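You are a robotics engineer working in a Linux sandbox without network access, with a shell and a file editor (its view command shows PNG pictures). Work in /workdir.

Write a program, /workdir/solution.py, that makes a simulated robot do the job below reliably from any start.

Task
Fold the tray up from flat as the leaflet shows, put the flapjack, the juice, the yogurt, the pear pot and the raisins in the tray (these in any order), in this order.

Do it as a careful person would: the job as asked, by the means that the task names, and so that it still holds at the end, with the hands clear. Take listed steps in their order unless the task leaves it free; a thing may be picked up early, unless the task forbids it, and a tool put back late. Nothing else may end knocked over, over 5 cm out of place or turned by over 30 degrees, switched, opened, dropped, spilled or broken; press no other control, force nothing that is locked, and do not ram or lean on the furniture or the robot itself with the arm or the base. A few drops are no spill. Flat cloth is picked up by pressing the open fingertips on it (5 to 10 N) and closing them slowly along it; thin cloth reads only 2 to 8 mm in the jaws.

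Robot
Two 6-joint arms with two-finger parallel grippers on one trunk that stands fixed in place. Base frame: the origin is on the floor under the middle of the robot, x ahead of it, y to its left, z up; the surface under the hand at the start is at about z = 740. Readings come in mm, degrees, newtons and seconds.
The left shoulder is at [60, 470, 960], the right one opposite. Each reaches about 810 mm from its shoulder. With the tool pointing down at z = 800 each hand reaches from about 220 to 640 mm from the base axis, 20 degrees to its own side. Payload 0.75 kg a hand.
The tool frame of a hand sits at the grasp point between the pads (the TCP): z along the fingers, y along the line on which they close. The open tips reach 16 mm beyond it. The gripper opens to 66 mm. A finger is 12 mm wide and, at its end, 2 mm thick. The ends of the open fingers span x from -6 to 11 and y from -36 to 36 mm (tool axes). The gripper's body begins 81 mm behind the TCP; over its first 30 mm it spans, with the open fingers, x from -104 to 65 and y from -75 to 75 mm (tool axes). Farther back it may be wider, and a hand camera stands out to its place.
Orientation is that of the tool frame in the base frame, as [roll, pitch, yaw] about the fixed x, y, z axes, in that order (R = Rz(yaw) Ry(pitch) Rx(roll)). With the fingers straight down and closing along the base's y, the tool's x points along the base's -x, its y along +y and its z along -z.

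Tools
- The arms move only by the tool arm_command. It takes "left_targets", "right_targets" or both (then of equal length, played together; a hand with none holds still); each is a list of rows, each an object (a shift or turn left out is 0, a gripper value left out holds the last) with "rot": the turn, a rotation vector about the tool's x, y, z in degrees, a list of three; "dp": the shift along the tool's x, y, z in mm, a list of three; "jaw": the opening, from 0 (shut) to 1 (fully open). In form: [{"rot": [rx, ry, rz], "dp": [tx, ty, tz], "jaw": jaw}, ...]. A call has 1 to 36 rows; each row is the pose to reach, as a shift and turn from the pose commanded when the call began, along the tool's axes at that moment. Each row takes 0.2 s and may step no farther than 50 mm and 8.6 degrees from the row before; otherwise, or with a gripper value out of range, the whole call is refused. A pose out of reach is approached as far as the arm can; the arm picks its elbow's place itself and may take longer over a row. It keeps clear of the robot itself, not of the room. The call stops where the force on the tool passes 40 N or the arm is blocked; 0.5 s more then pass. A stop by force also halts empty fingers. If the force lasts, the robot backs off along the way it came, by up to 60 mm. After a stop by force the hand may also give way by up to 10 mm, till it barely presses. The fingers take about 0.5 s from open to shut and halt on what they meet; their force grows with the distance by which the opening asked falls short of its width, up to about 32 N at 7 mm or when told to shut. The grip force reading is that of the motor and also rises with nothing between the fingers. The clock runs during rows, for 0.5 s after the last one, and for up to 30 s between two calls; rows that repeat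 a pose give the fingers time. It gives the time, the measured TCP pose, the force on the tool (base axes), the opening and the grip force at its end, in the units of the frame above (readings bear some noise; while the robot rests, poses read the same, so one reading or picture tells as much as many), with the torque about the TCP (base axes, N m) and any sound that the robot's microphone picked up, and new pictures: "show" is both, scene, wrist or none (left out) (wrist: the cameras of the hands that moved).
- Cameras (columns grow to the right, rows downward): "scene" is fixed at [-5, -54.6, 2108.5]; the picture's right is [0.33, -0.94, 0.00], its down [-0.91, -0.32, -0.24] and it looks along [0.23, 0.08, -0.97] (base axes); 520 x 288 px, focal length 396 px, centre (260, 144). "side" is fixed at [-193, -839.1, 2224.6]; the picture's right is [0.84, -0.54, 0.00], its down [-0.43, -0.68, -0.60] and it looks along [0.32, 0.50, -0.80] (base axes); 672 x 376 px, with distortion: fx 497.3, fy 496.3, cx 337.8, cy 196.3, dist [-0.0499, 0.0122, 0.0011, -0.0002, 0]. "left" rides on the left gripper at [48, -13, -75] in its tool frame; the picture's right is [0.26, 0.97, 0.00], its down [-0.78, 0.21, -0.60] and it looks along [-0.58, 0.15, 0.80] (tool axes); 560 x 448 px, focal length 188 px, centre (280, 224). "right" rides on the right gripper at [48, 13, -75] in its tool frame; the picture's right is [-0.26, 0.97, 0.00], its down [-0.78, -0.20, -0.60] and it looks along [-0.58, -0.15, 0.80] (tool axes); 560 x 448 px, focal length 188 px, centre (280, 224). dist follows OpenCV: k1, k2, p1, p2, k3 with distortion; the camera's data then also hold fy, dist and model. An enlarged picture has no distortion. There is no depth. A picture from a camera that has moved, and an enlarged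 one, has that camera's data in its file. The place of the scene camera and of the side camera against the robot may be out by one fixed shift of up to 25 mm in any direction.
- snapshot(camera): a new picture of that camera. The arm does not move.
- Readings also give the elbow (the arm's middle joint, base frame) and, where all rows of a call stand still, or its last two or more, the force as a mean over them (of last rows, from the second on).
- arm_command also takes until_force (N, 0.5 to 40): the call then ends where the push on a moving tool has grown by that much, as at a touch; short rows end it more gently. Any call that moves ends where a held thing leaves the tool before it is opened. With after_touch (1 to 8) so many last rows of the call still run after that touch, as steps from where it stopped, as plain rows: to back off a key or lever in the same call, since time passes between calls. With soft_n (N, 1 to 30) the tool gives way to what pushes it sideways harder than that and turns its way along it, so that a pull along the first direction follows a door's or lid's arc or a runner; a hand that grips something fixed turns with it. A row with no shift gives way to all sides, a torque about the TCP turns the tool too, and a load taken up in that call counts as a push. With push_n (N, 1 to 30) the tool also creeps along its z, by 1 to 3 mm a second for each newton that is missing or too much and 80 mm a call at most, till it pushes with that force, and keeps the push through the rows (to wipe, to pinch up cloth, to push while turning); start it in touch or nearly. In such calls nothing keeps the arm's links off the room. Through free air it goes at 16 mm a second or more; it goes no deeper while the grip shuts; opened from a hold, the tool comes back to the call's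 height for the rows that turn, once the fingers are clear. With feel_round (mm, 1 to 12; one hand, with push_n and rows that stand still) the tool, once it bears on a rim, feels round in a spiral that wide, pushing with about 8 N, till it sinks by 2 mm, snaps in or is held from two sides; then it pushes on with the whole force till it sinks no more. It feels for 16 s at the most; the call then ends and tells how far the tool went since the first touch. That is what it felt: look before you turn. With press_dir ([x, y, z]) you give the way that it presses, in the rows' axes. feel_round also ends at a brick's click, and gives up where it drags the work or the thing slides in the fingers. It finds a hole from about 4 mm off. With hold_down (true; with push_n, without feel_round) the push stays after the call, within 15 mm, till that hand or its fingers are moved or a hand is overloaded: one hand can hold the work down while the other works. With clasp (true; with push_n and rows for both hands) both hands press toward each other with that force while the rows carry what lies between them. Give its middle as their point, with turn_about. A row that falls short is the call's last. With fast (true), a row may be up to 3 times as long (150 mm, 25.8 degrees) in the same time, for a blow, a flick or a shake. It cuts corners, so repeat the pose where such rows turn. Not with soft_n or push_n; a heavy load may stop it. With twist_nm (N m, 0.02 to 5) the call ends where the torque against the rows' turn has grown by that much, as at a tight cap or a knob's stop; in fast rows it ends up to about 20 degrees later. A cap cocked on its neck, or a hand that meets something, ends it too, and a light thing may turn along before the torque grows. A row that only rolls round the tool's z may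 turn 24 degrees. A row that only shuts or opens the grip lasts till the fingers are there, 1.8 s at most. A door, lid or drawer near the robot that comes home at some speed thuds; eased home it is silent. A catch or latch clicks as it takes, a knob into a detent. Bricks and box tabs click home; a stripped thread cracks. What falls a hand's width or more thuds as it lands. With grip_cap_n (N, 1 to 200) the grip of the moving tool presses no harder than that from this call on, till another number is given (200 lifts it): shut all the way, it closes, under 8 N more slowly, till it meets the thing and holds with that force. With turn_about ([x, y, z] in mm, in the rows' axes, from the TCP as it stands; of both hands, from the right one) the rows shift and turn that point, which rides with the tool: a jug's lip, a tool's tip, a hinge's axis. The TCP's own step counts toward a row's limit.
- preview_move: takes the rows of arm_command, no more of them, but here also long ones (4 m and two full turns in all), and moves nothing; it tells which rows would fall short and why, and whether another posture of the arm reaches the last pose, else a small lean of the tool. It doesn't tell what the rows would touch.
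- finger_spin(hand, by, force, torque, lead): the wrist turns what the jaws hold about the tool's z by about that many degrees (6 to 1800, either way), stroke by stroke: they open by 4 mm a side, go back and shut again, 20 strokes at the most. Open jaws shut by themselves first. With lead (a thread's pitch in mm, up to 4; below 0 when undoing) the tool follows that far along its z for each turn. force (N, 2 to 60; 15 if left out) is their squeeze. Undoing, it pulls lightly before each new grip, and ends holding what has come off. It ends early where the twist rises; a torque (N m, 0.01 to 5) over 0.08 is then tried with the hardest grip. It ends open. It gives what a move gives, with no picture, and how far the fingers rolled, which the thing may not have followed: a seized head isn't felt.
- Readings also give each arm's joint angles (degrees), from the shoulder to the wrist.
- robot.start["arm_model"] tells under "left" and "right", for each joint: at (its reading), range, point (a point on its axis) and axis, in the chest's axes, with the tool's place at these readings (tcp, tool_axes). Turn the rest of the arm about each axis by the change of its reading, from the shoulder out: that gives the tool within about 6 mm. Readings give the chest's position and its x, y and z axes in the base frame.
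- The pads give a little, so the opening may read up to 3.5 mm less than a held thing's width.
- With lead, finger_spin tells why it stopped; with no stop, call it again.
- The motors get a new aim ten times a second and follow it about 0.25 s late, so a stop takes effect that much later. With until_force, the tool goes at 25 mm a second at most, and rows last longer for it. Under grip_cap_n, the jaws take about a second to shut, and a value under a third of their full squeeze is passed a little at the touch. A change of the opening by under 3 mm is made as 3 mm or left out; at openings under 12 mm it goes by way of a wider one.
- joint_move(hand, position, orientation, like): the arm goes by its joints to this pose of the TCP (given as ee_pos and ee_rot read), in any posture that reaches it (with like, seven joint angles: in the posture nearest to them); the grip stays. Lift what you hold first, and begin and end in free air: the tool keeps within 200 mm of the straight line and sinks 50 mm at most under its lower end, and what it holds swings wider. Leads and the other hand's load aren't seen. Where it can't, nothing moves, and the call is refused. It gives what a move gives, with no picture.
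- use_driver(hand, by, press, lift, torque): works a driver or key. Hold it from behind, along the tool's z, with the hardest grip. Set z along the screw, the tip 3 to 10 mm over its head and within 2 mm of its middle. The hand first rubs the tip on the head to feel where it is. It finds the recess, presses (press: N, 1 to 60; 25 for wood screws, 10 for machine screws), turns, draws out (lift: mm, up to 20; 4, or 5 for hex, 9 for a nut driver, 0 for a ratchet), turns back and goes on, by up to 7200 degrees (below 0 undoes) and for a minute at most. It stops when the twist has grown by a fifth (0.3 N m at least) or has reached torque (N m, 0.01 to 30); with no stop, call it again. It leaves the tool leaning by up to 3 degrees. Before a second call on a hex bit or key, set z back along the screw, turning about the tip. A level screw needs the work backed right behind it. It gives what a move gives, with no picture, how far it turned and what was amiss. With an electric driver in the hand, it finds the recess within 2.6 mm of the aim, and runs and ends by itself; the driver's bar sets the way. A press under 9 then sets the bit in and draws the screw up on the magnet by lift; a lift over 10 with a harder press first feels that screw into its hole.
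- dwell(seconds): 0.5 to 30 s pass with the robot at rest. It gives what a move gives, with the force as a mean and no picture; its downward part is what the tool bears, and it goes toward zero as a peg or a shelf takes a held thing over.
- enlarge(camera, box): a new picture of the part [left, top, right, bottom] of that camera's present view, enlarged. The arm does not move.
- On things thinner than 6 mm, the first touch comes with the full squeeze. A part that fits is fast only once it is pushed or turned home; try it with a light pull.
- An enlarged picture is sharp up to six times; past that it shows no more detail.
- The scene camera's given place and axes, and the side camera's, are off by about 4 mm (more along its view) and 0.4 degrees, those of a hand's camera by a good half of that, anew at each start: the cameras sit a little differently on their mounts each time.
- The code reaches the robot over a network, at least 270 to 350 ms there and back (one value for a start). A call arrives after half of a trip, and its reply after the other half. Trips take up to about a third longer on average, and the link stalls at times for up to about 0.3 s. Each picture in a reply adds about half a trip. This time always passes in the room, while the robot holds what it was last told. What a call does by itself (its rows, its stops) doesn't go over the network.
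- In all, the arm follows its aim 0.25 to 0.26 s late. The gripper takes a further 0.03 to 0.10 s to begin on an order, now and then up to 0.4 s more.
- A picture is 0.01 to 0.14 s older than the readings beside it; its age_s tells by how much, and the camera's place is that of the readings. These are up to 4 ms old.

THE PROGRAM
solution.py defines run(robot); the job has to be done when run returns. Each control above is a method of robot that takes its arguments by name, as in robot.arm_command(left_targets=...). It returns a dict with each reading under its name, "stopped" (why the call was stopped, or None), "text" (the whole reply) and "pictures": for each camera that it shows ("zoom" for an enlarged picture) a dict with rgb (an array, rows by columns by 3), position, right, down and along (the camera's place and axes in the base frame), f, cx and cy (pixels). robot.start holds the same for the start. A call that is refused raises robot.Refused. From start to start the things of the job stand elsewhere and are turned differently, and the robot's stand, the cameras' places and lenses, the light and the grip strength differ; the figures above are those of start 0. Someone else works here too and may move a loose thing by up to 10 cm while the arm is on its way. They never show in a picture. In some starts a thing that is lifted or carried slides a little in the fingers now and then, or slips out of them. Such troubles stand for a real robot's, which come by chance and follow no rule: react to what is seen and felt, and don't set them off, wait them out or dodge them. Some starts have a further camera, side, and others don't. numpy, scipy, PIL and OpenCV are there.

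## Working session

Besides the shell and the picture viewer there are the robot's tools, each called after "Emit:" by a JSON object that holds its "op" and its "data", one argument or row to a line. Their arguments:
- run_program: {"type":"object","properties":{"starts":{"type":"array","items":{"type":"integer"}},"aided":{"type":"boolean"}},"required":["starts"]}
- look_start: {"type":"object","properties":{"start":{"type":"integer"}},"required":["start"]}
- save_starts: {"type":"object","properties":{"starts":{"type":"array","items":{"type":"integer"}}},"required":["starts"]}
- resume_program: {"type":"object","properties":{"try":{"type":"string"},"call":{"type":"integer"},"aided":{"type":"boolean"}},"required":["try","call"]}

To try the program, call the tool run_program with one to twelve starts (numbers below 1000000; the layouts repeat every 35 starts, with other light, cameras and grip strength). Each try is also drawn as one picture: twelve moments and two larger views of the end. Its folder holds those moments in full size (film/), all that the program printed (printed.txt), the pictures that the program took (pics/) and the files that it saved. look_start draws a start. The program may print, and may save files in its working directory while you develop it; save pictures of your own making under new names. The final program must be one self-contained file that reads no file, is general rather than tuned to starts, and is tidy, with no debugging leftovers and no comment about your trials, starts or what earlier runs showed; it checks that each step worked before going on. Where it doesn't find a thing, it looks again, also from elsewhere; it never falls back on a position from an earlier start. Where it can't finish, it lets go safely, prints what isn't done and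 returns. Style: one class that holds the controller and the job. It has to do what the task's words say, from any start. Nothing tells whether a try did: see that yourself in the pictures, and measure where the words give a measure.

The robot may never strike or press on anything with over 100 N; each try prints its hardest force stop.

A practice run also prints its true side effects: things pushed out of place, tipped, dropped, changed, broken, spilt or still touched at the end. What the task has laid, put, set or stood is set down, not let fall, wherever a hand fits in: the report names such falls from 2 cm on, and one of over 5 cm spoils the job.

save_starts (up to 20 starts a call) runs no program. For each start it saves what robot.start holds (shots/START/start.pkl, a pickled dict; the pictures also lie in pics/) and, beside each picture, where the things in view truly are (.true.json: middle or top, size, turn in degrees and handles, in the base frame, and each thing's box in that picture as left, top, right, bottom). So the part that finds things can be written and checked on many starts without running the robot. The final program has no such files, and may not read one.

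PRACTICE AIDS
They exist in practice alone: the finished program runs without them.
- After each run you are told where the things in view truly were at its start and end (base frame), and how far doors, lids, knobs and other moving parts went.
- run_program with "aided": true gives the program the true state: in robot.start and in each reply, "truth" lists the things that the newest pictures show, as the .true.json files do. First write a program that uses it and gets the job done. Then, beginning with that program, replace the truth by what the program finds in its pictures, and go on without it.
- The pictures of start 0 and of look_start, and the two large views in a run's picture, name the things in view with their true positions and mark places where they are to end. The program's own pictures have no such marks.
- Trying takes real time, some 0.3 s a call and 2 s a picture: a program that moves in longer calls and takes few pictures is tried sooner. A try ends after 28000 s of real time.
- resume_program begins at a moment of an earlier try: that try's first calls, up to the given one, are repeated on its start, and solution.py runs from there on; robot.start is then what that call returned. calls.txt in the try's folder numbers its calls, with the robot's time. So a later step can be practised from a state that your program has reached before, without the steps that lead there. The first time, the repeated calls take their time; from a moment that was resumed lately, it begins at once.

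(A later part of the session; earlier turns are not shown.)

```bash
cd /workdir && sed -n 420,860p solution.py
```

```text
    keep = (sample(view.open, uv) > 0.5) & (sample(fill(size, pixels), uv + 2 * normals) == 0)
    along = np.arange(-reach - 4, reach + 4.1, 0.5)
    lines = uv[keep, None] + along[:, None] * normals[keep, None]
    inside, outside = sample(view.masks[name], lines), sample(view.masks["table"], lines)
    at = np.arange(8, len(along) - 8)
    step = outside[:, at + 2] - outside[:, at - 2]
    clean = np.minimum(np.maximum(inside[:, at - 4], inside[:, at - 8]), np.minimum(outside[:, at + 4], outside[:, at + 8]))
    score = (clean > 0.6) * step * np.exp(-(along[at] / reach) ** 2 / 2)
    best, found = at[score.argmax(1)], score.max(1) > 0.25
    window = np.take_along_axis(outside, best[:, None] + np.arange(-4, 5), 1)
    shift = along[best] + 2.25 - 0.5 * np.minimum(window / (window[:, -1:] + 1e-6), 1).sum(1)
    first, second, share, normals, uv = (a[keep][found] for a in (first, second, share, normals, uv))
    return SimpleNamespace(first=first, second=second, share=share, normals=normals,
                           pixels=uv + shift[found, None] * normals, sought=int(keep.sum()))


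def misses(view, parts, pairs):
    """How far, in pixels, the silhouette's points lie outside the edges they are paired with."""
    vertices = np.vstack(parts)
    uv = project(view, vertices[pairs.first] * (1 - pairs.share) + vertices[pairs.second] * pairs.share)
    return np.sum((uv - pairs.pixels) * pairs.normals, 1)


def adjust(scene, pairs, x, start, spread, tolerance):
    """The numbers near `start` for which the views and parts made by `scene` fit their pairs, and the misses."""
    def residuals(y):
        return np.concatenate([misses(*seen, paired) + y[-1] for seen, paired in zip(scene(y[:-1]), pairs)]
                              + [(y[:-1] - start) / spread, 3 * y[-1:]])
    result = least_squares(residuals, np.r_[x, 0], loss="cauchy", f_scale=tolerance, x_scale=np.r_[spread, 1], max_nfev=15)
    return result.x[:-1], np.abs(result.fun[:-len(result.x)])


def fit(name, scene, start, spread, reaches, guess=None):
    """Pairs and adjusts in turn; gives the numbers, the pairs and the share of the visible outline that matches."""
    x = start if guess is None else guess
    for reach in reaches:
        pairs = [match_outline(view, name, parts, reach) for view, parts in scene(x)]
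        x, errors = adjust(scene, pairs, x, start, spread, max(0.7, reach / 5))
    return x, pairs, np.sum(errors < 1.5) / max(sum(paired.sought for paired in pairs), 20)


def measurable(view, shape, pose, pairs):
    """The projection of changes of the pose onto those that the paired edges can show."""
    here, *moved = (misses(view, placed(shape, *(pose + step)), pairs) for step in np.eye(4, 3, -1))
    slopes = (np.array(moved) - here).T
    return np.linalg.pinv(slopes, 0.15) @ slopes


def on_level(view, pixels, z):
    """The points at height z that these pixels show, and the sine of the angle at which each is looked down on."""
    rays = (pixels - view.centre) / view.f @ view.axes.T[:2] + view.axes[:, 2]
    return view.position + rays * (z - view.position[2]) / np.minimum(rays[..., 2:], -0.01), -rays[..., 2] / np.linalg.norm(rays, axis=-1)


def sightings(view, name, tray):
    """Where the food could be, judging by the patches of its colour: each with a score up to 1."""
    view, food, found = single_out(view, name, tray), FOODS[name], []
    _, _, stats, middles = cv2.connectedComponentsWithStats(np.uint8(view.masks[name]))
    for area, middle in sorted(zip(stats[1:, 4], middles[1:]), key=lambda patch: -patch[0])[:4]:
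        point, steepness = on_level(view, middle, TABLE + food.size[2] / 2)
        if area < 40 or steepness < 0.4 or not (150 < point[0] < 830 and abs(point[1]) < 780):
            continue
        for tilt in [np.eye(3)] + [turn(axis) for axis in food.falls]:
            shape = [part @ tilt.T for part in food_shape(name)]
            height = -np.vstack(shape)[:, 2].min()
            shape = [part + height * UP for part in shape]
            yaws = [0] if food.profile and abs(tilt[2, 2]) > 0.9 else range(0, 360 if food.profile else 180, 12)
            rough, score = search(view, name, shape, point[:2], 45, yaws, 2)
            if score > 0.4:
                pose, _, quality = fit(name, lambda x: [(view, placed(shape, *x))], rough, np.array([8, 8, 10]), (5, 3))
                found.append(SimpleNamespace(position=np.r_[pose[:2], TABLE + height], R=about_z(pose[2]) @ tilt,
                                             score=(score + quality) / 2, range=np.linalg.norm(point - view.position) / steepness))
    return found


def shows(view, name, food, share=0.2):
    """Whether the food's colour fills this share of the place where it should appear."""
    inside = fill(view.open.shape, [project(view, food.position + part @ food.R.T) for part in food_shape(name)]) * view.open
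    return np.sum(inside * (view.masks[name] > 0.7)) > max(share * inside.sum(), 60)


def moved_camera(view, position, axes):
    return SimpleNamespace(**{**vars(view), "position": position, "axes": axes})


def finger(side, opening):
    """The corners of one finger in the tool frame."""
    return np.array([[2.5 + x * half, side * (opening / 2 + y * thick), z] for x in (-1, 1) for y in (0, 1)
                     for z, half, thick in ((16, 6, 2), (-36, 21, 25), (-62, 22, 32))])


@lru_cache(None)
def hand_points(hand, opening):
    """Points over the surface of the gripper, in the tool frame."""
    blocks = [box((-20, -76, -100), (20, 76, -75)), box((-25, -30, -200), (25, 30, -100)),
              box((-104, -22, -150), (-60, 22, -105)), box((40, 0, -100), (65, 26 * SIDE[hand], -72))]
    points = [edge_points(corners, 20) for corners in blocks]
    for side in (1, -1):
        for edge in finger(side, opening).reshape(4, 3, 3):
            points += [np.linspace(edge[0], edge[1], 10), np.linspace(edge[1], edge[2], 3)]
    return np.unique(np.vstack(points), axis=0)



class TrayPacker:
    def __init__(self, robot):
        self.robot = robot
        self.reply = robot.start
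        self.arms = {}
        for hand in SIDE:
            camera, (p, R) = camera_of(robot.start["pictures"][hand]), self.read_pose(hand)
            self.arms[hand] = SimpleNamespace(
                offsets=np.zeros(6), mount_error=np.zeros(6), bias=-SAG, point=TIPS, jaw=self.reply[hand + "_grip_width"],
                mount=R.T @ (camera.position - p), mount_axes=R.T @ camera.axes)
            self.resync(hand)
        self.chroma = {camera: table_chroma(robot.start["pictures"][camera]) for camera in ("scene", *SIDE)}
        self.clicks = 0
        self.tray = SimpleNamespace(centre=None, yaw=None, folds={}, locked=set())
        self.foods = {}
        self.tried = Counter()
        self.packed = set()
        self.trouble = None

    @contextmanager
    def attempt(self):
        """Lets a step fail without ending the job, and keeps the reason."""
        try:
            yield
        except (Setback, self.robot.Refused) as setback:
            self.trouble = str(setback)

    # ---------------------------------------------------------------- moving the arms

    def call(self, control, **arguments):
        """Works one of the robot's controls, keeps its readings and counts the clicks that it has heard."""
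        self.reply = control(**arguments)
        self.clicks += self.reply["text"].count("click")

    def read_pose(self, hand):
        return (np.array(self.reply[hand + "_ee_pos"], float),
                Rotation.from_euler("xyz", self.reply[hand + "_ee_rot"], degrees=True).as_matrix())

    def read_joints(self, hand):
        q = inverse(hand, *self.read_pose(hand))
        return np.delete(self.reply[hand + "_joint angles"], 2) if q is None else q

    def true_pose(self, hand):
        return forward(hand, self.read_joints(hand) + self.arms[hand].offsets)

    def tip(self, hand):
        """Where the steered point of the hand is."""
        p, R = self.true_pose(hand)
        return p + R @ self.arms[hand].point

    def resync(self, hand, commanded=None):
        """Starts afresh from where the hand is. After a stop, the robot commands the pose that holds it there."""
        arm = self.arms[hand]
        arm.aim = self.true_pose(hand)
        arm.joints = self.read_joints(hand)
        arm.commanded = commanded or forward(hand, arm.joints + arm.bias)
        arm.heading = np.zeros(6)
        arm.push = np.zeros(3)

    def solve(self, hand, p, R, margin=2.0):
        """The joint readings at which the TCP truly has this pose; None where out of range."""
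        q = inverse(hand, p, R)
        if q is None:
            return None
        q = q - self.arms[hand].offsets
        return q if np.all(q > RANGE[:, 0] + margin) and np.all(q < RANGE[:, 1] - margin) else None

    def passable(self, hand, poses):
        """Whether the arm can go through these TCP poses without a joint having to swing round."""
        joints = [self.solve(hand, p, R, margin=4) for p, R in poses]
        return all(q is not None and q[4] > 8 for q in joints) and np.abs(np.diff(joints, axis=0)).max() < 40

    def jump(self, hand, tip, R):
        """Joint move through free air, which also settles what pose is commanded."""
        q = self.solve(hand, tip - R @ TIPS, R)
        if q is None:
            raise OutOfReach(f"the {hand} hand cannot reach {np.round(tip)}")
        p, R = forward(hand, q)
        self.call(self.robot.joint_move, hand=hand, position=p.tolist(), like=np.insert(q, 2, 0.0).tolist(),
                  orientation=Rotation.from_matrix(R).as_euler("xyz", degrees=True).tolist())
        self.resync(hand, None if self.reply["stopped"] else (p, R))
        if self.reply["stopped"]:
            raise Setback(f"the {hand} arm was stopped: {self.reply['stopped']}")

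    def trace(self, hand, goals, step, angle):
        """Cuts the way through the goals into rows of TCP pose, opening and force."""
        arm = self.arms[hand]
        now = (arm.aim[0] + arm.aim[1] @ arm.point, arm.aim[1], arm.jaw, arm.push)
        rows = []
        for wanted in goals:
            then = [old if new is None else np.asarray(new, float) for old, new in zip(now, wanted)]
            spin = turn_vector(then[1] @ now[1].T)
            n = int(np.ceil(max(np.linalg.norm(then[0] - now[0]) / step, np.linalg.norm(spin) / angle,
                                np.linalg.norm(then[3] - now[3]) / 5, 1) - 1e-6))
            for u in np.arange(1, n + 1) / n:
                tip, jaw, push = (now[i] + u * (then[i] - now[i]) for i in (0, 2, 3))
                R = turn(u * spin) @ now[1]
                rows.append((tip - R @ arm.point, R, float(jaw), push))
            now = then
        return rows

    def lead(self, hand, rows, free):
        """The poses to command so that the soft, sticky joints follow the rows with their force."""
        arm = self.arms[hand]
        joints, heading = self.read_joints(hand) if free else arm.joints, arm.heading
        commands = []
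        for p, R, jaw, push in rows:
            q = self.solve(hand, p, R)
            if q is None:
                raise OutOfReach(f"the {hand} hand cannot reach {np.round(p)}")
            if push.any():
                q = q + jacobian(hand, q).T @ np.r_[push, np.cross(R @ arm.point, push) / 1000] / STIFFNESS
            change = q - joints
            turning = (change * heading > 0) | (np.abs(change) > LEAST_TURN)
            heading, joints = np.where(turning, np.sign(change), heading), np.where(turning, q, joints)
            commands.append((*forward(hand, joints + arm.bias + LAG * heading), jaw))
        return commands, joints, heading

    def send(self, hand, commands, **options):
        """Plays the commanded poses in rows and calls of the allowed size."""
        arm, rows = self.arms[hand], []
        for (p, R, jaw), (next_p, next_R, next_jaw) in zip([(*arm.commanded, arm.jaw)] + commands, commands):
            spin = turn_vector(next_R @ R.T)
            n = int(np.ceil(max(np.linalg.norm(next_p - p) / 48, np.linalg.norm(spin) / 8.4, 1)))
            rows += [(p + u * (next_p - p), turn(u * spin) @ R, jaw + u * (next_jaw - jaw)) for u in np.arange(1, n + 1) / n]
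        for first in range(0, len(rows), 36):
            batch, (p0, R0) = rows[first:first + 36], arm.commanded
            targets = [{"dp": (R0.T @ (p - p0)).tolist(), "rot": turn_vector(R0.T @ R).tolist(),
                        "jaw": float(np.clip(jaw / OPENING, 0, 1))} for p, R, jaw in batch]
            self.call(self.robot.arm_command, **{hand + "_targets": targets}, **options)
            arm.commanded, arm.jaw = batch[-1][:2], batch[-1][2]
            if self.reply["stopped"]:
                for each in SIDE:
                    self.resync(each)
                raise Setback(f"a move ended early: {self.reply['stopped']}")
            if "out of reach" in self.reply["text"]:
                self.resync(hand)
                raise OutOfReach(f"the {hand} hand has fallen short of its aim")

    def move(self, hand, *goals, free=False, step=30.0, angle=6.0, **options):
        """Moves the hand through the goals. In free air the miss at the end trims later moves."""
        arm, rows = self.arms[hand], self.trace(hand, goals, step, angle)
        commands, joints, heading = self.lead(hand, rows, free)
        self.send(hand, commands, **options)
        arm.aim, arm.push, arm.joints, arm.heading = rows[-1][:2], rows[-1][3], joints, heading
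        if free:
            arm.joints = self.read_joints(hand)
            arm.bias = arm.bias + 0.5 * np.clip(joints - arm.joints, -1, 1) * (heading != 0)

    def steer(self, hand, R=None, toward=None, opening=OPENING):
        """Makes goals refer to the fingertip on the side `toward`, else to the point between the tips."""
        self.arms[hand].point = TIPS if R is None else TIPS + [0, np.sign(R[:, 1] @ toward) * opening / 2, 0]

    def aimed(self, hand):
        arm = self.arms[hand]
        return arm.aim[0] + arm.aim[1] @ arm.point

    def grip(self, hand, opening, force=200):
        """Moves only the fingers and gives the width at which they come to rest."""
        self.arms[hand].jaw = opening
        for _ in range(3):
            self.call(self.robot.arm_command, **{hand + "_targets": [{"jaw": opening / OPENING}] * 3}, grip_cap_n=force)
            if self.reply["stopped"]:
                for each in SIDE:
                    self.resync(each)
            if opening or self.reply[hand + "_finger_force"] > 0.85 * force:
                break
        return self.reply[hand + "_grip_width"]

    def wait(self, seconds):
        self.call(self.robot.dwell, seconds=seconds)


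    # ---------------------------------------------------------------- looking

    def look(self, camera):
        """A new view: the camera's place and what each pixel shows, the hand's own fingers left out."""
        picture = self.robot.snapshot(camera=camera)["pictures"][camera]
        masks = colours(picture["rgb"], self.chroma[camera])
        view = SimpleNamespace(**vars(camera_of(picture)), camera=camera, masks=masks, open=np.ones_like(masks["table"]))
        if camera not in SIDE:
            return view
        arm = self.arms[camera]
        own = moved_camera(view, arm.mount, arm.mount_axes)
        fingers = fill(view.open.shape, [project(own, finger(side, arm.jaw)) for side in (1, -1)])
        fingers[int(view.centre[1] + 0.65 * view.f):] = 1
        view.open -= cv2.dilate(fingers, np.ones((17, 17), np.uint8))
        view.masks = {name: mask * view.open for name, mask in masks.items()}
        view.card = np.flatnonzero(cv2.erode(view.masks["tray"], disc(3)))
        view.shades = chroma_and_light(picture["rgb"])[1].flat[view.card].astype(float)
        R = view.axes @ arm.mount_axes.T
        joints = inverse(camera, view.position - R @ arm.mount, R)
        view.joints = self.read_joints(camera) if joints is None else joints
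        return self.corrected(view, arm.offsets, arm.mount_error)

    def corrected(self, view, offsets, mount_error):
        arm = self.arms[view.camera]
        p, R = forward(view.camera, view.joints + offsets)
        return moved_camera(view, p + R @ (arm.mount + mount_error[:3]), R @ turn(mount_error[3:]) @ arm.mount_axes)

    def viewpoints(self, hand, target, distances):
        """Safe, reachable poses (tip, orientation, joints, lean) that put the target in clear view."""
        arm, body, found = self.arms[hand], hand_points(hand, OPENING)[::3], []
        for lean, R in orientations((15, 30, 45)):
            for away in distances:
                p = target - R @ (arm.mount + away * SIGHT)
                q, points = self.solve(hand, p, R, margin=10), p + body @ R.T
                if (q is not None and q[4] > 15 and points[:, 2].min() > TABLE + SAFE_HEIGHT
                        and 150 < points[:, 0].min() and points[:, 0].max() < 620):
                    found.append(SimpleNamespace(tip=p + R @ TIPS, R=R, joints=q, lean=lean))
        return found

    def look_at(self, hand, target, distance, variant=0):
        """Takes a steep view of the target from a handy pose; each variant is from another side."""
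        poses = self.viewpoints(hand, target, (distance, distance + 60))
        if not poses:
            raise Setback(f"the {hand} hand cannot look at {np.round(target)}")
        now = self.read_joints(hand)
        poses.sort(key=lambda pose: pose.lean + 0.15 * np.abs(pose.joints - now).max() + 0.05 * pose.tip[2]
                   + 40 * min(variant, 1) * (pose.R[:, 0] @ self.true_pose(hand)[1][:, 0]))
        self.jump(hand, poses[0].tip, poses[0].R)
        return self.look(hand)

    def rest(self, hand):
        """Takes the open hand up and to its own side, out of the other's way."""
        self.rise(hand)
        self.jump(hand, rest_place(hand), axes(-UP, [-1, 0, 0]))

    def spot_blank(self):
        """The rough pose of the flat blank, from the fixed camera or else from a hand's."""
        middle = np.array([400.0, -50.0])
        for camera in ("scene", "right", "left"):
            view = self.look(camera) if camera == "scene" else self.look_at(camera, np.r_[middle, TABLE], 420)
            pose, score = search(view, "tray", tray_shape({}), middle, 330, range(-180, 0, 4), 6)
            if camera in SIDE:
                self.rest(camera)
            if score > 0.3:
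                return pose
        raise Setback("the flat tray is not in sight")

    def varied_views(self, hand, target):
        """Views of the target from postures that differ as much as can be."""
        poses = self.viewpoints(hand, target, (290, 360))
        joints = np.array([option.joints * [2, 2, 2, 1, 2, 0.7] for option in poses])
        chosen = [int(np.argmin([option.lean for option in poses]))]
        while len(chosen) < 8:
            chosen.append(int(np.linalg.norm(joints[:, None] - joints[chosen], axis=2).min(1).argmax()))
        views = []
        for i in sorted(chosen, key=lambda i: joints[i, 5]):
            self.jump(hand, poses[i].tip, poses[i].R)
            views.append(self.look(hand))
        self.rest(hand)
        return views

    def reconcile(self, views, pose):
        """Finds the joints' and cameras' errors and the blank's pose with which its views agree.

        Gives the share of the outline that then matches, for the worse hand.
        """
        blank = tray_shape({})

        def scene(x):
            parts, errors = placed(blank, *x[24:]), dict(zip(SIDE, x[:24].reshape(2, 2, 6)))
            return [(self.corrected(view, *errors[view.camera]), parts) for view in views]
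        start = np.r_[np.zeros(24), pose]
        spread = np.r_[np.tile(np.repeat([0.5, 1, 0.8, 0.08], 3), 2), 50, 50, 10]
        rough = climb(lambda y: sum(agreement(view, "tray", parts) for view, parts in scene(y)),
                      start, np.r_[np.tile(np.repeat([0, 2, 0, 0], 3), 2), 10, 10, 2])
        x, pairs, _ = fit("tray", scene, start, spread, (16, 8, 4, 3), rough)
        for hand, (offsets, mount_error) in zip(SIDE, x[:24].reshape(2, 2, 6)):
            arm = self.arms[hand]
            arm.offsets, arm.mount_error = offsets, mount_error
            self.resync(hand, arm.commanded)
        self.set_tray(x[24:])
        return min(np.mean([len(paired.share) / (paired.sought + 1) for view, paired in zip(views, pairs) if view.camera == hand])
                   for hand in SIDE)

    def calibrate(self):
        """Calibrates both arms on the flat blank, and gives the views taken of it."""
        for shift in (0, 40, -40):
            pose = self.spot_blank()
            target = np.array([max(pose[0], 330), pose[1] + shift, TABLE])
            views = [view for hand in SIDE for view in self.varied_views(hand, target)]
            if self.reconcile(views, pose) > 0.45:
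                return [self.corrected(view, self.arms[view.camera].offsets, self.arms[view.camera].mount_error) for view in views]
        raise Setback("the hands' views of the flat tray do not agree")

    def set_tray(self, pose):
        self.tray.centre, self.tray.yaw = np.r_[pose[:2], TABLE], wrap(pose[2] + 90, 180) - 90

    def tray_pose(self):
        return np.r_[self.tray.centre[:2], self.tray.yaw]

    def tray_parts(self):
        return placed(tray_shape(self.tray.folds), *self.tray_pose())

    def from_tray(self, point):
        return (point - self.tray.centre) @ about_z(self.tray.yaw)

    def in_tray(self, point):
        return bool(np.all(np.abs(self.from_tray(point)[:2]) < (105, 75)))

    def follow_tray(self, view):
        """Measures the folded tray's pose anew, and moves what it holds with it; tells whether it was seen."""
        shape, old = tray_shape(self.tray.folds), self.tray_pose()
        starts = [old, search(view, "tray", shape, old[:2], 130, old[2] + np.arange(-45, 46, 5), 5)[0]]
        fits = [fit("tray", lambda x: [(view, placed(shape, *x))], start, np.array([10, 10, 3]), (14, 8, 4, 3)) for start in starts]
        stays, strays = (agreement(self.against_table(view), "tray", placed(shape, *pose)) for pose, _, _ in fits)
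        pose, pairs, quality = fits[int(strays > 1.03 * stays)]
        if quality < 0.35 or len(pairs[0].share) < 40:
            return False
        pose = old + measurable(view, shape, pose, pairs[0]) @ (pose - old)
        held = [(food, self.from_tray(food.position)) for food in self.foods.values() if self.in_tray(food.position)]
        self.tray.centre, self.tray.yaw = np.r_[pose[:2], TABLE], pose[2]
        for food, slot in held:
            food.position, food.R = self.spot("right", *slot), about_z(pose[2] - old[2]) @ food.R
        return True

    def map_table(self, views):
        """Notes where most views show bare table, how far back it is open along each line of y, and where it ends."""
        cells = np.dstack([*np.meshgrid(np.arange(0, 900, 5), np.arange(-800, 800, 5)), np.full((320, 180), TABLE)])
        votes = sum(sample((view.masks["table"] > 0.7) - 0.4 * view.open, project(view, cells))
                    * ((cells - view.position) @ view.axes[:, 2] > 50) for view in views)
        bare = cv2.morphologyEx(np.uint8(votes > 0.7), cv2.MORPH_OPEN, disc(3))
        room = 5 * cv2.distanceTransform(bare, cv2.DIST_L2, 5)
        self.bare = cells[::4, ::4][room[::4, ::4] > 45]
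        back = np.maximum(grey_closing((cells[..., 0] * bare).max(1), 41), 520)
        self.back = np.c_[back, cells[:, 0, 1]][::2]
        top = cv2.dilate(fill(bare.shape, [np.argwhere(room.T > 45)]), disc(19)) * (cells[..., 0] < back[:, None])
        self.inland = 5 * cv2.distanceTransform(top, cv2.DIST_L2, 5)

    def over_table(self, points, margin=0):
        return sample(self.inland, (points[..., :2] + [0, 800]) / 5) > margin

    def against_table(self, view):
        """The view with card's colour counted only in front of the table; the floor and the leaflet have it too."""
        pixels = np.dstack(np.indices(view.open.shape)[::-1])
```

```bash
cd /workdir && sed -n 860,1230p solution.py
```

```text
        pixels = np.dstack(np.indices(view.open.shape)[::-1])
        table, card = self.over_table(on_level(view, pixels, TABLE)[0]), view.masks["tray"]
        masks = {"tray": card * table, "table": np.where(table, view.masks["table"], np.maximum(view.masks["table"], (view.open - card) / 2))}
        kept = table.flat[view.card]
        return SimpleNamespace(**{**vars(view), "masks": masks, "card": view.card[kept], "shades": view.shades[kept]})

    def recognise(self, name, views):
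        """Takes the food's pose from the best sighting in these views; tells whether there was a good one."""
        found = [seen for view in views for seen in sightings(view, name, self.tray_parts()) if seen.score > (0.65 if upright(seen) else 0.8)]
        if found:
            self.foods[name] = max(found, key=lambda seen: seen.score - seen.range / 3000 + 0.08 * upright(seen))
        return bool(found)

    def survey(self, names, views=(), least=0):
        """Looks over the table, from at least so many places, until these foods are found."""
        missing = [name for name in names if not self.recognise(name, views)]
        views = list(views)
        stations = [(hand, np.array([x, -y * SIDE[hand], TABLE]), variant) for variant in (0, 1)
                    for pair in (((430, 300), (430, 540)), ((280, 400), (280, 120)), ((560, 330), (520, 60)))
                    for hand in SIDE for x, y in pair]
        for i, (hand, target, variant) in enumerate(stations):
            if i >= least and not missing:
                break
            self.use(hand)
            views.append(self.look_at(hand, target, 340, variant))
            missing = [name for name in missing if not self.recognise(name, views[-1:])]
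        for name in missing:
            self.foods.pop(name, None)
        return views

    def use(self, hand):
        """Gets one hand up into free air and sends the other to rest."""
        self.rise(hand)
        if np.linalg.norm(self.tip(OTHER[hand]) - rest_place(OTHER[hand])) > 40:
            self.rest(OTHER[hand])

    # ---------------------------------------------------------------- folding the tray

    def spot(self, hand, x, y, z):
        """A point of the tray frame, with x counted toward the hand's own end."""
        return self.tray.centre + self.way(hand, x, y, z)

    def way(self, hand, x, y, z):
        return about_z(self.tray.yaw) @ [SIDE[hand] * x, y, z]

    def stance(self, hand, lean_x=0.0, lean_y=0.0, camera=0.0):
        """The tool leaning toward the hand's own end and toward Y, its camera at that bearing."""
        return axes(-self.way(hand, tan(lean_x), tan(lean_y), 1), self.way(hand, cos(camera), sin(camera), 0))

    def holds_down(self, hand, x, y):
        return self.arms[hand].push[2] < -10 and np.linalg.norm(self.tip(hand) - self.spot(hand, x, y, 3)) < 16

    def hold_down(self, hand, x, y):
        """Presses the tray's floor on the table, leaning away from the other end, and slides a strayed tray back."""
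        R, home = self.stance(hand, 25, 0, 180), np.r_[self.working_pose()[:2], TABLE] - self.tray.centre
        self.rise(hand)
        self.jump(hand, self.spot(hand, x + 35, y, 170), R)
        self.move(hand, goal(self.spot(hand, x, y, 60), R, 24), goal(self.spot(hand, x, y, 14)), free=True)
        self.move(hand, goal(self.spot(hand, x, y, 5)), goal(push=-19 * UP), step=3)
        if np.linalg.norm(home) > 32:
            self.shove_tray(hand, home)

    def shove_tray(self, hand, shift):
        """Slides the tray by the fingertips that hold it down."""
        self.move(hand, goal(push=14 * (0.5 * unit(shift) - UP)))
        self.slide_tray(hand, shift)
        self.move(hand, goal(self.tip(hand), push=-19 * UP))

    def slide_tray(self, hand, shift):
        self.move(hand, goal(self.aimed(hand) + shift), step=10)
        self.tray.centre = self.tray.centre + shift

    def bring_in_reach(self, hand, place):
        """Slides the tray toward the working hand; if the other one could not get hold of it, back between the two."""
        self.stand_by(hand)
        if self.holds_down(OTHER[hand], *place):
            self.shove_tray(OTHER[hand], 18 * toward_shoulder(hand, self.tray.centre))
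        else:
            self.use(hand)
            self.hold_down(hand, 30, 0)

    def stand_by(self, hand):
        """Brings the hand to its place above its end of the tray, from where its camera sees it."""
        self.rise(hand)
        self.jump(hand, self.spot(hand, 150, 0, 225), self.stance(hand, 15, 0, -90))

    def inspect(self, hand):
        """Looks at the hand's end of the tray from three sides, and at foods that do not show where they were."""
        self.rise(hand)
        views = []
        for lean in (-28, 25):
            with self.attempt():
                self.jump(hand, self.spot(hand, 250, 3.2 * lean, 190), self.stance(hand, 35, lean))
                views.append(self.look(hand))
        self.stand_by(hand)
        views.append(self.look(hand))
        self.measure_folds(hand, [self.against_table(view) for view in views])
        for name, food in list(self.foods.items()):
            if not any(shows(view, name, food) for view in views):
                self.recognise(name, views)

    def measure_folds(self, hand, views):
        """Finds the tray's pose and the angles at the hand's end: the states that explain the views best, refined."""
        creases = [("wall", 1), ("ear", hand, 1), ("wall", -1), ("ear", hand, -1)] + [(crease, hand) for crease, *_ in FLAP]

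        def scene(x):
            parts = placed(tray_shape({**self.tray.folds, **dict(zip(creases, x[3:]))}), *x[:3])
            return [(view, parts) for view in views]

        def score(x):
            return sum(agreement(view, "tray", parts) - 6 * unevenness(view, parts) for view, parts in scene(x))

        def settle(pose):
            x = np.r_[pose, [self.tray.folds.get(crease, 0) for crease in creases]]
            for _ in range(2):
                for i, states in ((7, END_STATES), (3, SIDE_STATES), (5, SIDE_STATES)):
                    x = max((np.r_[x[:i], state, x[i + len(state):]] for state in states), key=score)
                x = climb(score, x, np.r_[4, 4, 1, np.zeros(7)])
            return x
        old = self.tray_pose()
        strayed, _ = search(views[-1], "tray", tray_shape(self.tray.folds), old[:2], 130, old[2] + np.arange(-40, 41, 4), 5)
        rough = max(settle(old), settle(strayed), key=score)
        x, _, quality = fit("tray", scene, rough, np.r_[10, 10, 3, 8, 4, 8, 4, 8, 4, 4], (8, 6, 4, 3))
        if quality < 0.3:
            raise Setback("the tray does not look as it should")
        self.set_tray(x[:3])
        self.tray.folds.update(zip(creases, np.clip(x, rough - 20, rough + 20)[3:]))

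    def peel(self, hand, pivot, edge, y, rise, tool_rise):
        """Lifts a flat panel by the friction of one pad on its edge, far enough to leave it raised."""
        out, R = self.way(hand, 1, 0, 0), self.stance(hand, 3.5, 0, -90)
        self.steer(hand, R, out)
        self.move(hand, goal(self.spot(hand, edge + 8, y, 100), R, OPENING), goal(self.spot(hand, edge + 8, y, 14)), free=True)
        self.move(hand, goal(self.spot(hand, edge + 6, y, 0)), goal(push=-6 * UP),
                  goal(self.spot(hand, edge, y, 0), push=-6 * UP - 4 * out), goal(push=-5 * UP - 7 * out), goal(), step=3)
        axis, hinge = np.cross(out, UP), self.spot(hand, pivot, y, 1.4)
        arc = [goal(hinge + turn(a * axis) @ ((edge - pivot) * out - 1.5 * UP), turn(a * tool_rise / rise * axis) @ R,
                    push=-6 * turn(a * axis) @ out) for a in np.linspace(0, rise, 13)]
        self.move(hand, *arc)
        self.move(hand, goal(push=np.zeros(3)), goal(self.aimed(hand) + 20 * out + 15 * UP), goal(self.aimed(hand) + 20 * out + 60 * UP))

    def lift_ear(self, hand, s):
        self.peel(hand, 110, 182.5, 97 * s, 45, 30)

    def lift_flap(self, hand):
        self.peel(hand, 169.7, 224.5, 0, 65, 18)

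    def start_wall(self, hand, s):
        """Pinches the raised ear across its edges and turns it, and the wall with it, about the wall's crease."""
        R = self.stance(hand, camera=-2.5 * s)
        self.steer(hand)
        self.move(hand, goal(self.spot(hand, 150, 101.5 * s, 70), R, OPENING), goal(self.spot(hand, 150, 101.5 * s, 30)), free=True)
        self.move(hand, goal(self.spot(hand, 150, 101.5 * s, 4.5)), goal(jaw=0), goal(), goal(), step=6)
        hinge, grip = self.spot(hand, 150, 76.5 * s, 1.4), self.aimed(hand)
        axis = np.cross(self.way(hand, 0, s, 0), UP)
        arc = [goal(hinge + turn(a * axis) @ (grip - hinge), turn(a * axis) @ R) for a in np.linspace(0, 50, 16)]
        self.move(hand, *arc[1:])
        self.move(hand, goal(jaw=56), goal(), *arc[14:5:-1], goal(arc[6][0] + 70 * UP))

    def raise_wall(self, hand, s):
        """Pushes the wall upright, straightens its ear, which would block it, and folds it well over."""
        def behind(a):
            r, below = (53.3, 12) if a < 80 else (41, 0)
            y, z = 76.5 + r * cos(a) + 1.5 * sin(a), 1.4 + r * sin(a) - 1.5 * cos(a)
            return goal(self.spot(hand, 92, s * (y - below / 6), max(z - below, 5)),
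                        push=self.way(hand, 0, -s * sin(a), min(cos(a), 0)) * np.interp(a, [90, 140], [0, 6]))
        R, start = self.stance(hand, 18, 8 * s), self.tray.folds["wall", s]
        self.steer(hand, R, self.way(hand, 0, s, 0))
        outside = 76.5 + 53.3 * cos(start) + 13
        self.move(hand, goal(self.spot(hand, 92, s * outside, 85), R, OPENING),
                  goal(self.spot(hand, 92, s * outside, max(53.3 * sin(start) - 14, 6))), free=True)
        self.move(hand, *map(behind, np.arange(start, 88, 8)), behind(88), step=15)
        fork = [(self.spot(hand, 95, s * np.interp(a, [0, 60], [80, 84]), 41), self.stance(hand, 12, 0, s * a)) for a in (20, 60, 88, 100)]
        fork = [goal(tip, rolled) for tip, rolled in fork if self.solve(hand, tip - rolled @ self.arms[hand].point, rolled) is not None]
        self.move(hand, *fork)
        self.move(hand, *fork[1::-1], goal(behind(88)[0], self.stance(hand, 18, 12 * s)))
        self.move(hand, *map(behind, np.linspace(96, 153 + 3 * s, 8)), step=15)
        self.wait(10)
        self.move(hand, *map(behind, np.linspace(140, 60, 9)), goal(self.spot(hand, 110, s * 110, 110)), step=15)

    def fold_ear(self, hand, s):
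        """Sweeps the ear of a standing wall far enough round that it stays across the tray.

        The pad pushes low and rises on the way, which keeps the ear's corner from digging into the flap.
        """
        def beside(a):
            return goal(self.spot(hand, 110 + 52 * cos(a), s * (80 - 52 * sin(a)), np.interp(a, [5, 100], [14, 36])))
        R = self.stance(hand, 20, 3 * s)
        self.steer(hand, R, self.way(hand, 0, s, 0))
        self.move(hand, goal(beside(-55)[0] + 85 * UP, R, OPENING), beside(-55), free=True)
        self.move(hand, *map(beside, np.linspace(-38, 130, 15)), until_force=24)
        self.wait(2)
        self.move(hand, *map(beside, np.linspace(120, 55, 6)), goal(beside(55)[0] + 75 * UP))

    def raise_end(self, hand):
        """Curls the end flap up with one fingertip, lifts its outer wall by the edge and pushes that upright."""
        def around(pivot, r, a):
            return goal(self.spot(hand, pivot + r * cos(a), 0, 1.4 + r * sin(a)))
        R = self.stance(hand, 27, 0, -90)
        self.steer(hand, R, self.way(hand, 1, 0, 0))
        self.move(hand, goal(self.spot(hand, 238, 0, 70), R, OPENING), goal(self.spot(hand, 238, 0, 12)), free=True)
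        self.move(hand, goal(self.spot(hand, 234, 0, 5)), goal(self.spot(hand, 220, 0, 5)), step=8)
        self.move(hand, *(around(170, r, a) for r, a in zip(np.linspace(48, 36, 10), np.linspace(12, 100, 10))))
        self.move(hand, around(170, 30, 60), around(170, 18, 25), around(170, 12, 2), step=10)
        self.move(hand, *(around(113.2, r, a) for r, a in ((48, 0), (43, 4), (42, 14), (43, 24))), step=5)
        self.move(hand, *(around(115, 41, a) for a in np.linspace(32, 96, 9)))
        self.wait(5)
        self.move(hand, *(around(115, 41, a) for a in np.linspace(85, 35, 6)), goal(self.spot(hand, 200, 0, 45)),
                  goal(self.spot(hand, 215, 0, 140)))

    def square_wall(self, hand, s):
        """Pushes the wall in until its ears lie on the floor; ears that stand higher keep the end from rolling over them."""
        R = self.stance(hand, 18, 5 * s - 3)
        self.steer(hand, R, self.way(hand, 0, s, 0))
        self.move(hand, goal(self.spot(hand, 70, 106 * s, 130), R, OPENING), goal(self.spot(hand, 70, 106 * s, 44)), free=True)
        self.move(hand, goal(self.spot(hand, 70, 78 * s, 42)), goal(push=self.way(hand, 0, -5 * s, 0)), goal(), goal(), step=10)
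        self.move(hand, goal(self.spot(hand, 70, 100 * s, 42), push=np.zeros(3)), goal(self.spot(hand, 85, 100 * s, 130)))

    def roll_end(self, hand):
        """One fingertip rolls the inner wall over the ears and draws it down, while the other backs the outer wall."""
        def inner_tip(x, z, lean=50, opening=54):
            R = self.stance(hand, lean, 0, -90)
            return goal(self.spot(hand, x + opening / 2 * cos(lean), 0, z - opening / 2 * sin(lean)), R, opening)
        self.stand_by(hand)
        self.move(hand, inner_tip(205, 125), inner_tip(195, 64), free=True)
        self.move(hand, inner_tip(155, 63), inner_tip(134, 74), inner_tip(114, 79), step=15)
        self.squeeze(hand, *(inner_tip(*place) for place in ROLL), step=4, angle=3)

    def set_tabs(self, hand):
        """Pinches the rolled wall shut and bears down on it, so that its tabs click into their slots."""
        self.squeeze(hand, goal(self.spot(hand, 109.8, 0, 12), jaw=0), goal(), goal())
        if self.reply[hand + "_grip_width"] > 11:
            self.squeeze(hand, goal(self.tip(hand), jaw=0, push=8 * UP), goal(), goal(push=np.zeros(3)))
        if self.reply[hand + "_grip_width"] > 11:
            raise Setback(f"the {hand} inner wall does not close")
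        self.squeeze(hand, goal(self.tip(hand), push=-20 * UP), goal(), goal())
        self.squeeze(hand, goal(self.spot(hand, 109.8, 0, 4), push=-20 * UP), *[goal()] * 4, grip_cap_n=10)

    def press_tabs(self, hand):
        """Keeps the wall pinched, leans aside and brings it in reach of the other hand, which presses on its top."""
        other, loose = OTHER[hand], np.zeros(3)
        self.squeeze(hand, goal(self.tip(hand), jaw=20, push=loose), goal(self.spot(hand, 107, 0, 16)),
                     goal(self.spot(hand, 107, -11, 18), self.stance(hand, 0, -40, -90)))
        self.squeeze(hand, goal(self.spot(hand, 109.8, -11, 18), jaw=0), *[goal()] * 3, goal(push=-6 * UP), grip_cap_n=8)
        clear = goal(self.spot(other, 40, 54, 100), self.stance(other, 31, 0, 180))
        self.move(other, goal(push=loose), goal(self.aimed(other) + 90 * UP), clear, free=True)
        slide = np.array([0, -45 * SIDE[hand] - self.tip(hand)[1], 0])
        self.slide_tray(hand, slide)
        top = self.spot(hand, abs(self.from_tray(self.tip(hand))[0]) - 1, 55, 58)
        down = self.way(hand, 0.35, 0.2, -0.92)
        try:
            for height in (32, 20, 12, 6):
                self.move(other, goal(top + height * UP), free=True)
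            self.move(other, goal(top), goal(push=12 * down), goal(), goal(top - 3 * UP, push=29 * down), goal(), goal(), step=3)
            self.grip(hand, 14)
            self.grip(hand, 0, 10)
        finally:
            self.move(other, goal(push=loose), goal(top + 25 * UP), clear)
        self.slide_tray(hand, np.r_[self.working_pose()[:2], TABLE] - self.tray.centre)
        self.hold_down(other, 30, 0)

    def press_top(self, hand, y):
        """Presses on the rolled wall so that its tabs go right down into their slots."""
        self.move(hand, goal(self.spot(hand, 109, y, 85), self.stance(hand), OPENING), goal(self.spot(hand, 109, y, 68)), free=True)
        self.move(hand, goal(self.spot(hand, 109, y, 57)), goal(push=-18 * UP), goal(), step=3)
        self.move(hand, goal(push=-np.clip(18 + 29 - self.reply[hand + "_ft_force"][2], 18, 30) * UP), *[goal()] * 6)
        self.move(hand, goal(push=np.zeros(3)), goal(self.spot(hand, 109, y, 100)))

    def squeeze(self, hand, *way, step=4, **options):
        """A move with closing jaws. The robot breaks it off when card yields, so it is taken up again."""
        for _ in range(4):
            try:
                return self.move(hand, *way, step=step, **options)
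            except Setback:
                if "left the tool" not in (self.reply["stopped"] or ""):
                    raise
                self.move(OTHER[hand], goal(push=-19 * UP))
                way = way[np.argmin([np.inf if tip is None else np.linalg.norm(tip - self.tip(hand)) for tip, *_ in way]):]

    def next_fold(self):
        """The step that the leaflet asks for next: where the tray is held down, the method and its arguments."""
        def angle(*crease):
            return self.tray.folds.get(crease, 0)
        for s in (1, -1):
            if angle("wall", s) < 70:
                step = self.raise_wall if angle("wall", s) > 12 else self.start_wall if angle("ear", "right", s) > 8 else self.lift_ear
                return (5, -20 * s), step, ("right", s)
        ends = [hand for hand in SIDE if hand not in self.tray.locked]
        for hand, s in product(ends, (1, -1)):
            if angle("ear", hand, s) < 50:
                return (5, 20) if hand == "right" else (30, 0), self.fold_ear, (hand, s)
        hand = ends[-1]
        step = self.lock_end if angle("outer", hand) > 25 else self.raise_end if angle("top", hand) + angle("inner", hand) > 12 else self.lift_flap
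        return (30, 0), step, (hand,)

    def close_end(self, hand):
        """Rolls an end and sets its tabs, with the other hand's help if they do not click."""
        if not self.tray.locked:
            for s in (1, -1):
                self.square_wall(hand, s)
        self.roll_end(hand)
        self.set_tabs(hand)
        if self.clicks < 2:
            self.press_tabs(hand)
        self.move(hand, goal(self.tip(hand), push=-3 * UP), goal(jaw=36), goal(), goal(push=np.zeros(3)),
                  goal(self.spot(hand, 109, 0, 85)), grip_cap_n=200)
        self.inspect(hand)

    def lock_end(self, hand):
        """Closes an end and, if it stays shut by itself, presses it home; over each tab, too, if they have not clicked."""
        if self.tray.folds["outer", hand] < 80:
            self.clicks = 0
            self.close_end(hand)
        if self.tray.folds["outer", hand] > 80:
            for y in [0] if self.clicks > 1 else [-38, 38, 0]:
                with self.attempt():
                    self.press_top(hand, y)
            self.tray.locked.add(hand)

    def fold_tray(self):
        """One hand holds the tray down; the other does the next step and looks what has come of it."""
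        tries, seen = Counter(), False
        for hand in SIDE:
            self.rest(hand)
        while len(self.tray.locked) < 2:
            place, step, arguments = self.next_fold()
            hand = arguments[0]
            tries[step, arguments] += 1
            if tries[step, arguments] > 9:
                raise Setback(f"a fold does not succeed ({step.__name__.replace('_', ' ')}, {hand} hand)")
            self.clear_room(self.work_room(self.working_pose()))
            with self.attempt():
                try:
                    if not self.holds_down(OTHER[hand], *place):
                        self.stand_by(hand)
                        self.hold_down(OTHER[hand], *place)
                    elif seen:
                        step(*arguments)
                except OutOfReach:
                    self.bring_in_reach(hand, place)
                    raise
            seen = False
            with self.attempt():
                self.inspect(hand)
                seen = True
                if self.tray.folds["outer", hand] < 80:
                    self.tray.locked.discard(hand)
        self.tray.folds = dict.fromkeys(self.tray.folds, 90)
        for hand in SIDE:
            self.stand_by(hand)

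    # ---------------------------------------------------------------- handling the foods

    def obstacles(self, held):
        blocks = [block(*PLATE)]
        for name, food in self.foods.items():
            if name != held:
                half = np.array(FOODS[name].size) / 2
                blocks.append(block(-half, half, food.position, food.R, half[0] if FOODS[name].profile else 0))
        if self.tray.folds:
            blocks += [block(*wall, self.tray.centre, about_z(self.tray.yaw)) for wall in WALLS]
        return blocks

    def clearance(self, points, blocks):
        """The least distance of the points from the blocks and from the leaflet, which leans back."""
        ahead = points[:, 0] - tan(LEAFLET_LEAN) * (points[:, 2] - TABLE)
        far = ahead > self.back[:, 0].min() - 30
        gaps = np.hypot(np.maximum(self.back[:, 0] - ahead[far, None], 0) * cos(LEAFLET_LEAN), self.back[:, 1] - points[far, 1:2])
        return min(distance(points, blocks), gaps.min(initial=30) - 5)

    def strain(self, hand, p, R, opening, blocks, margin):
```

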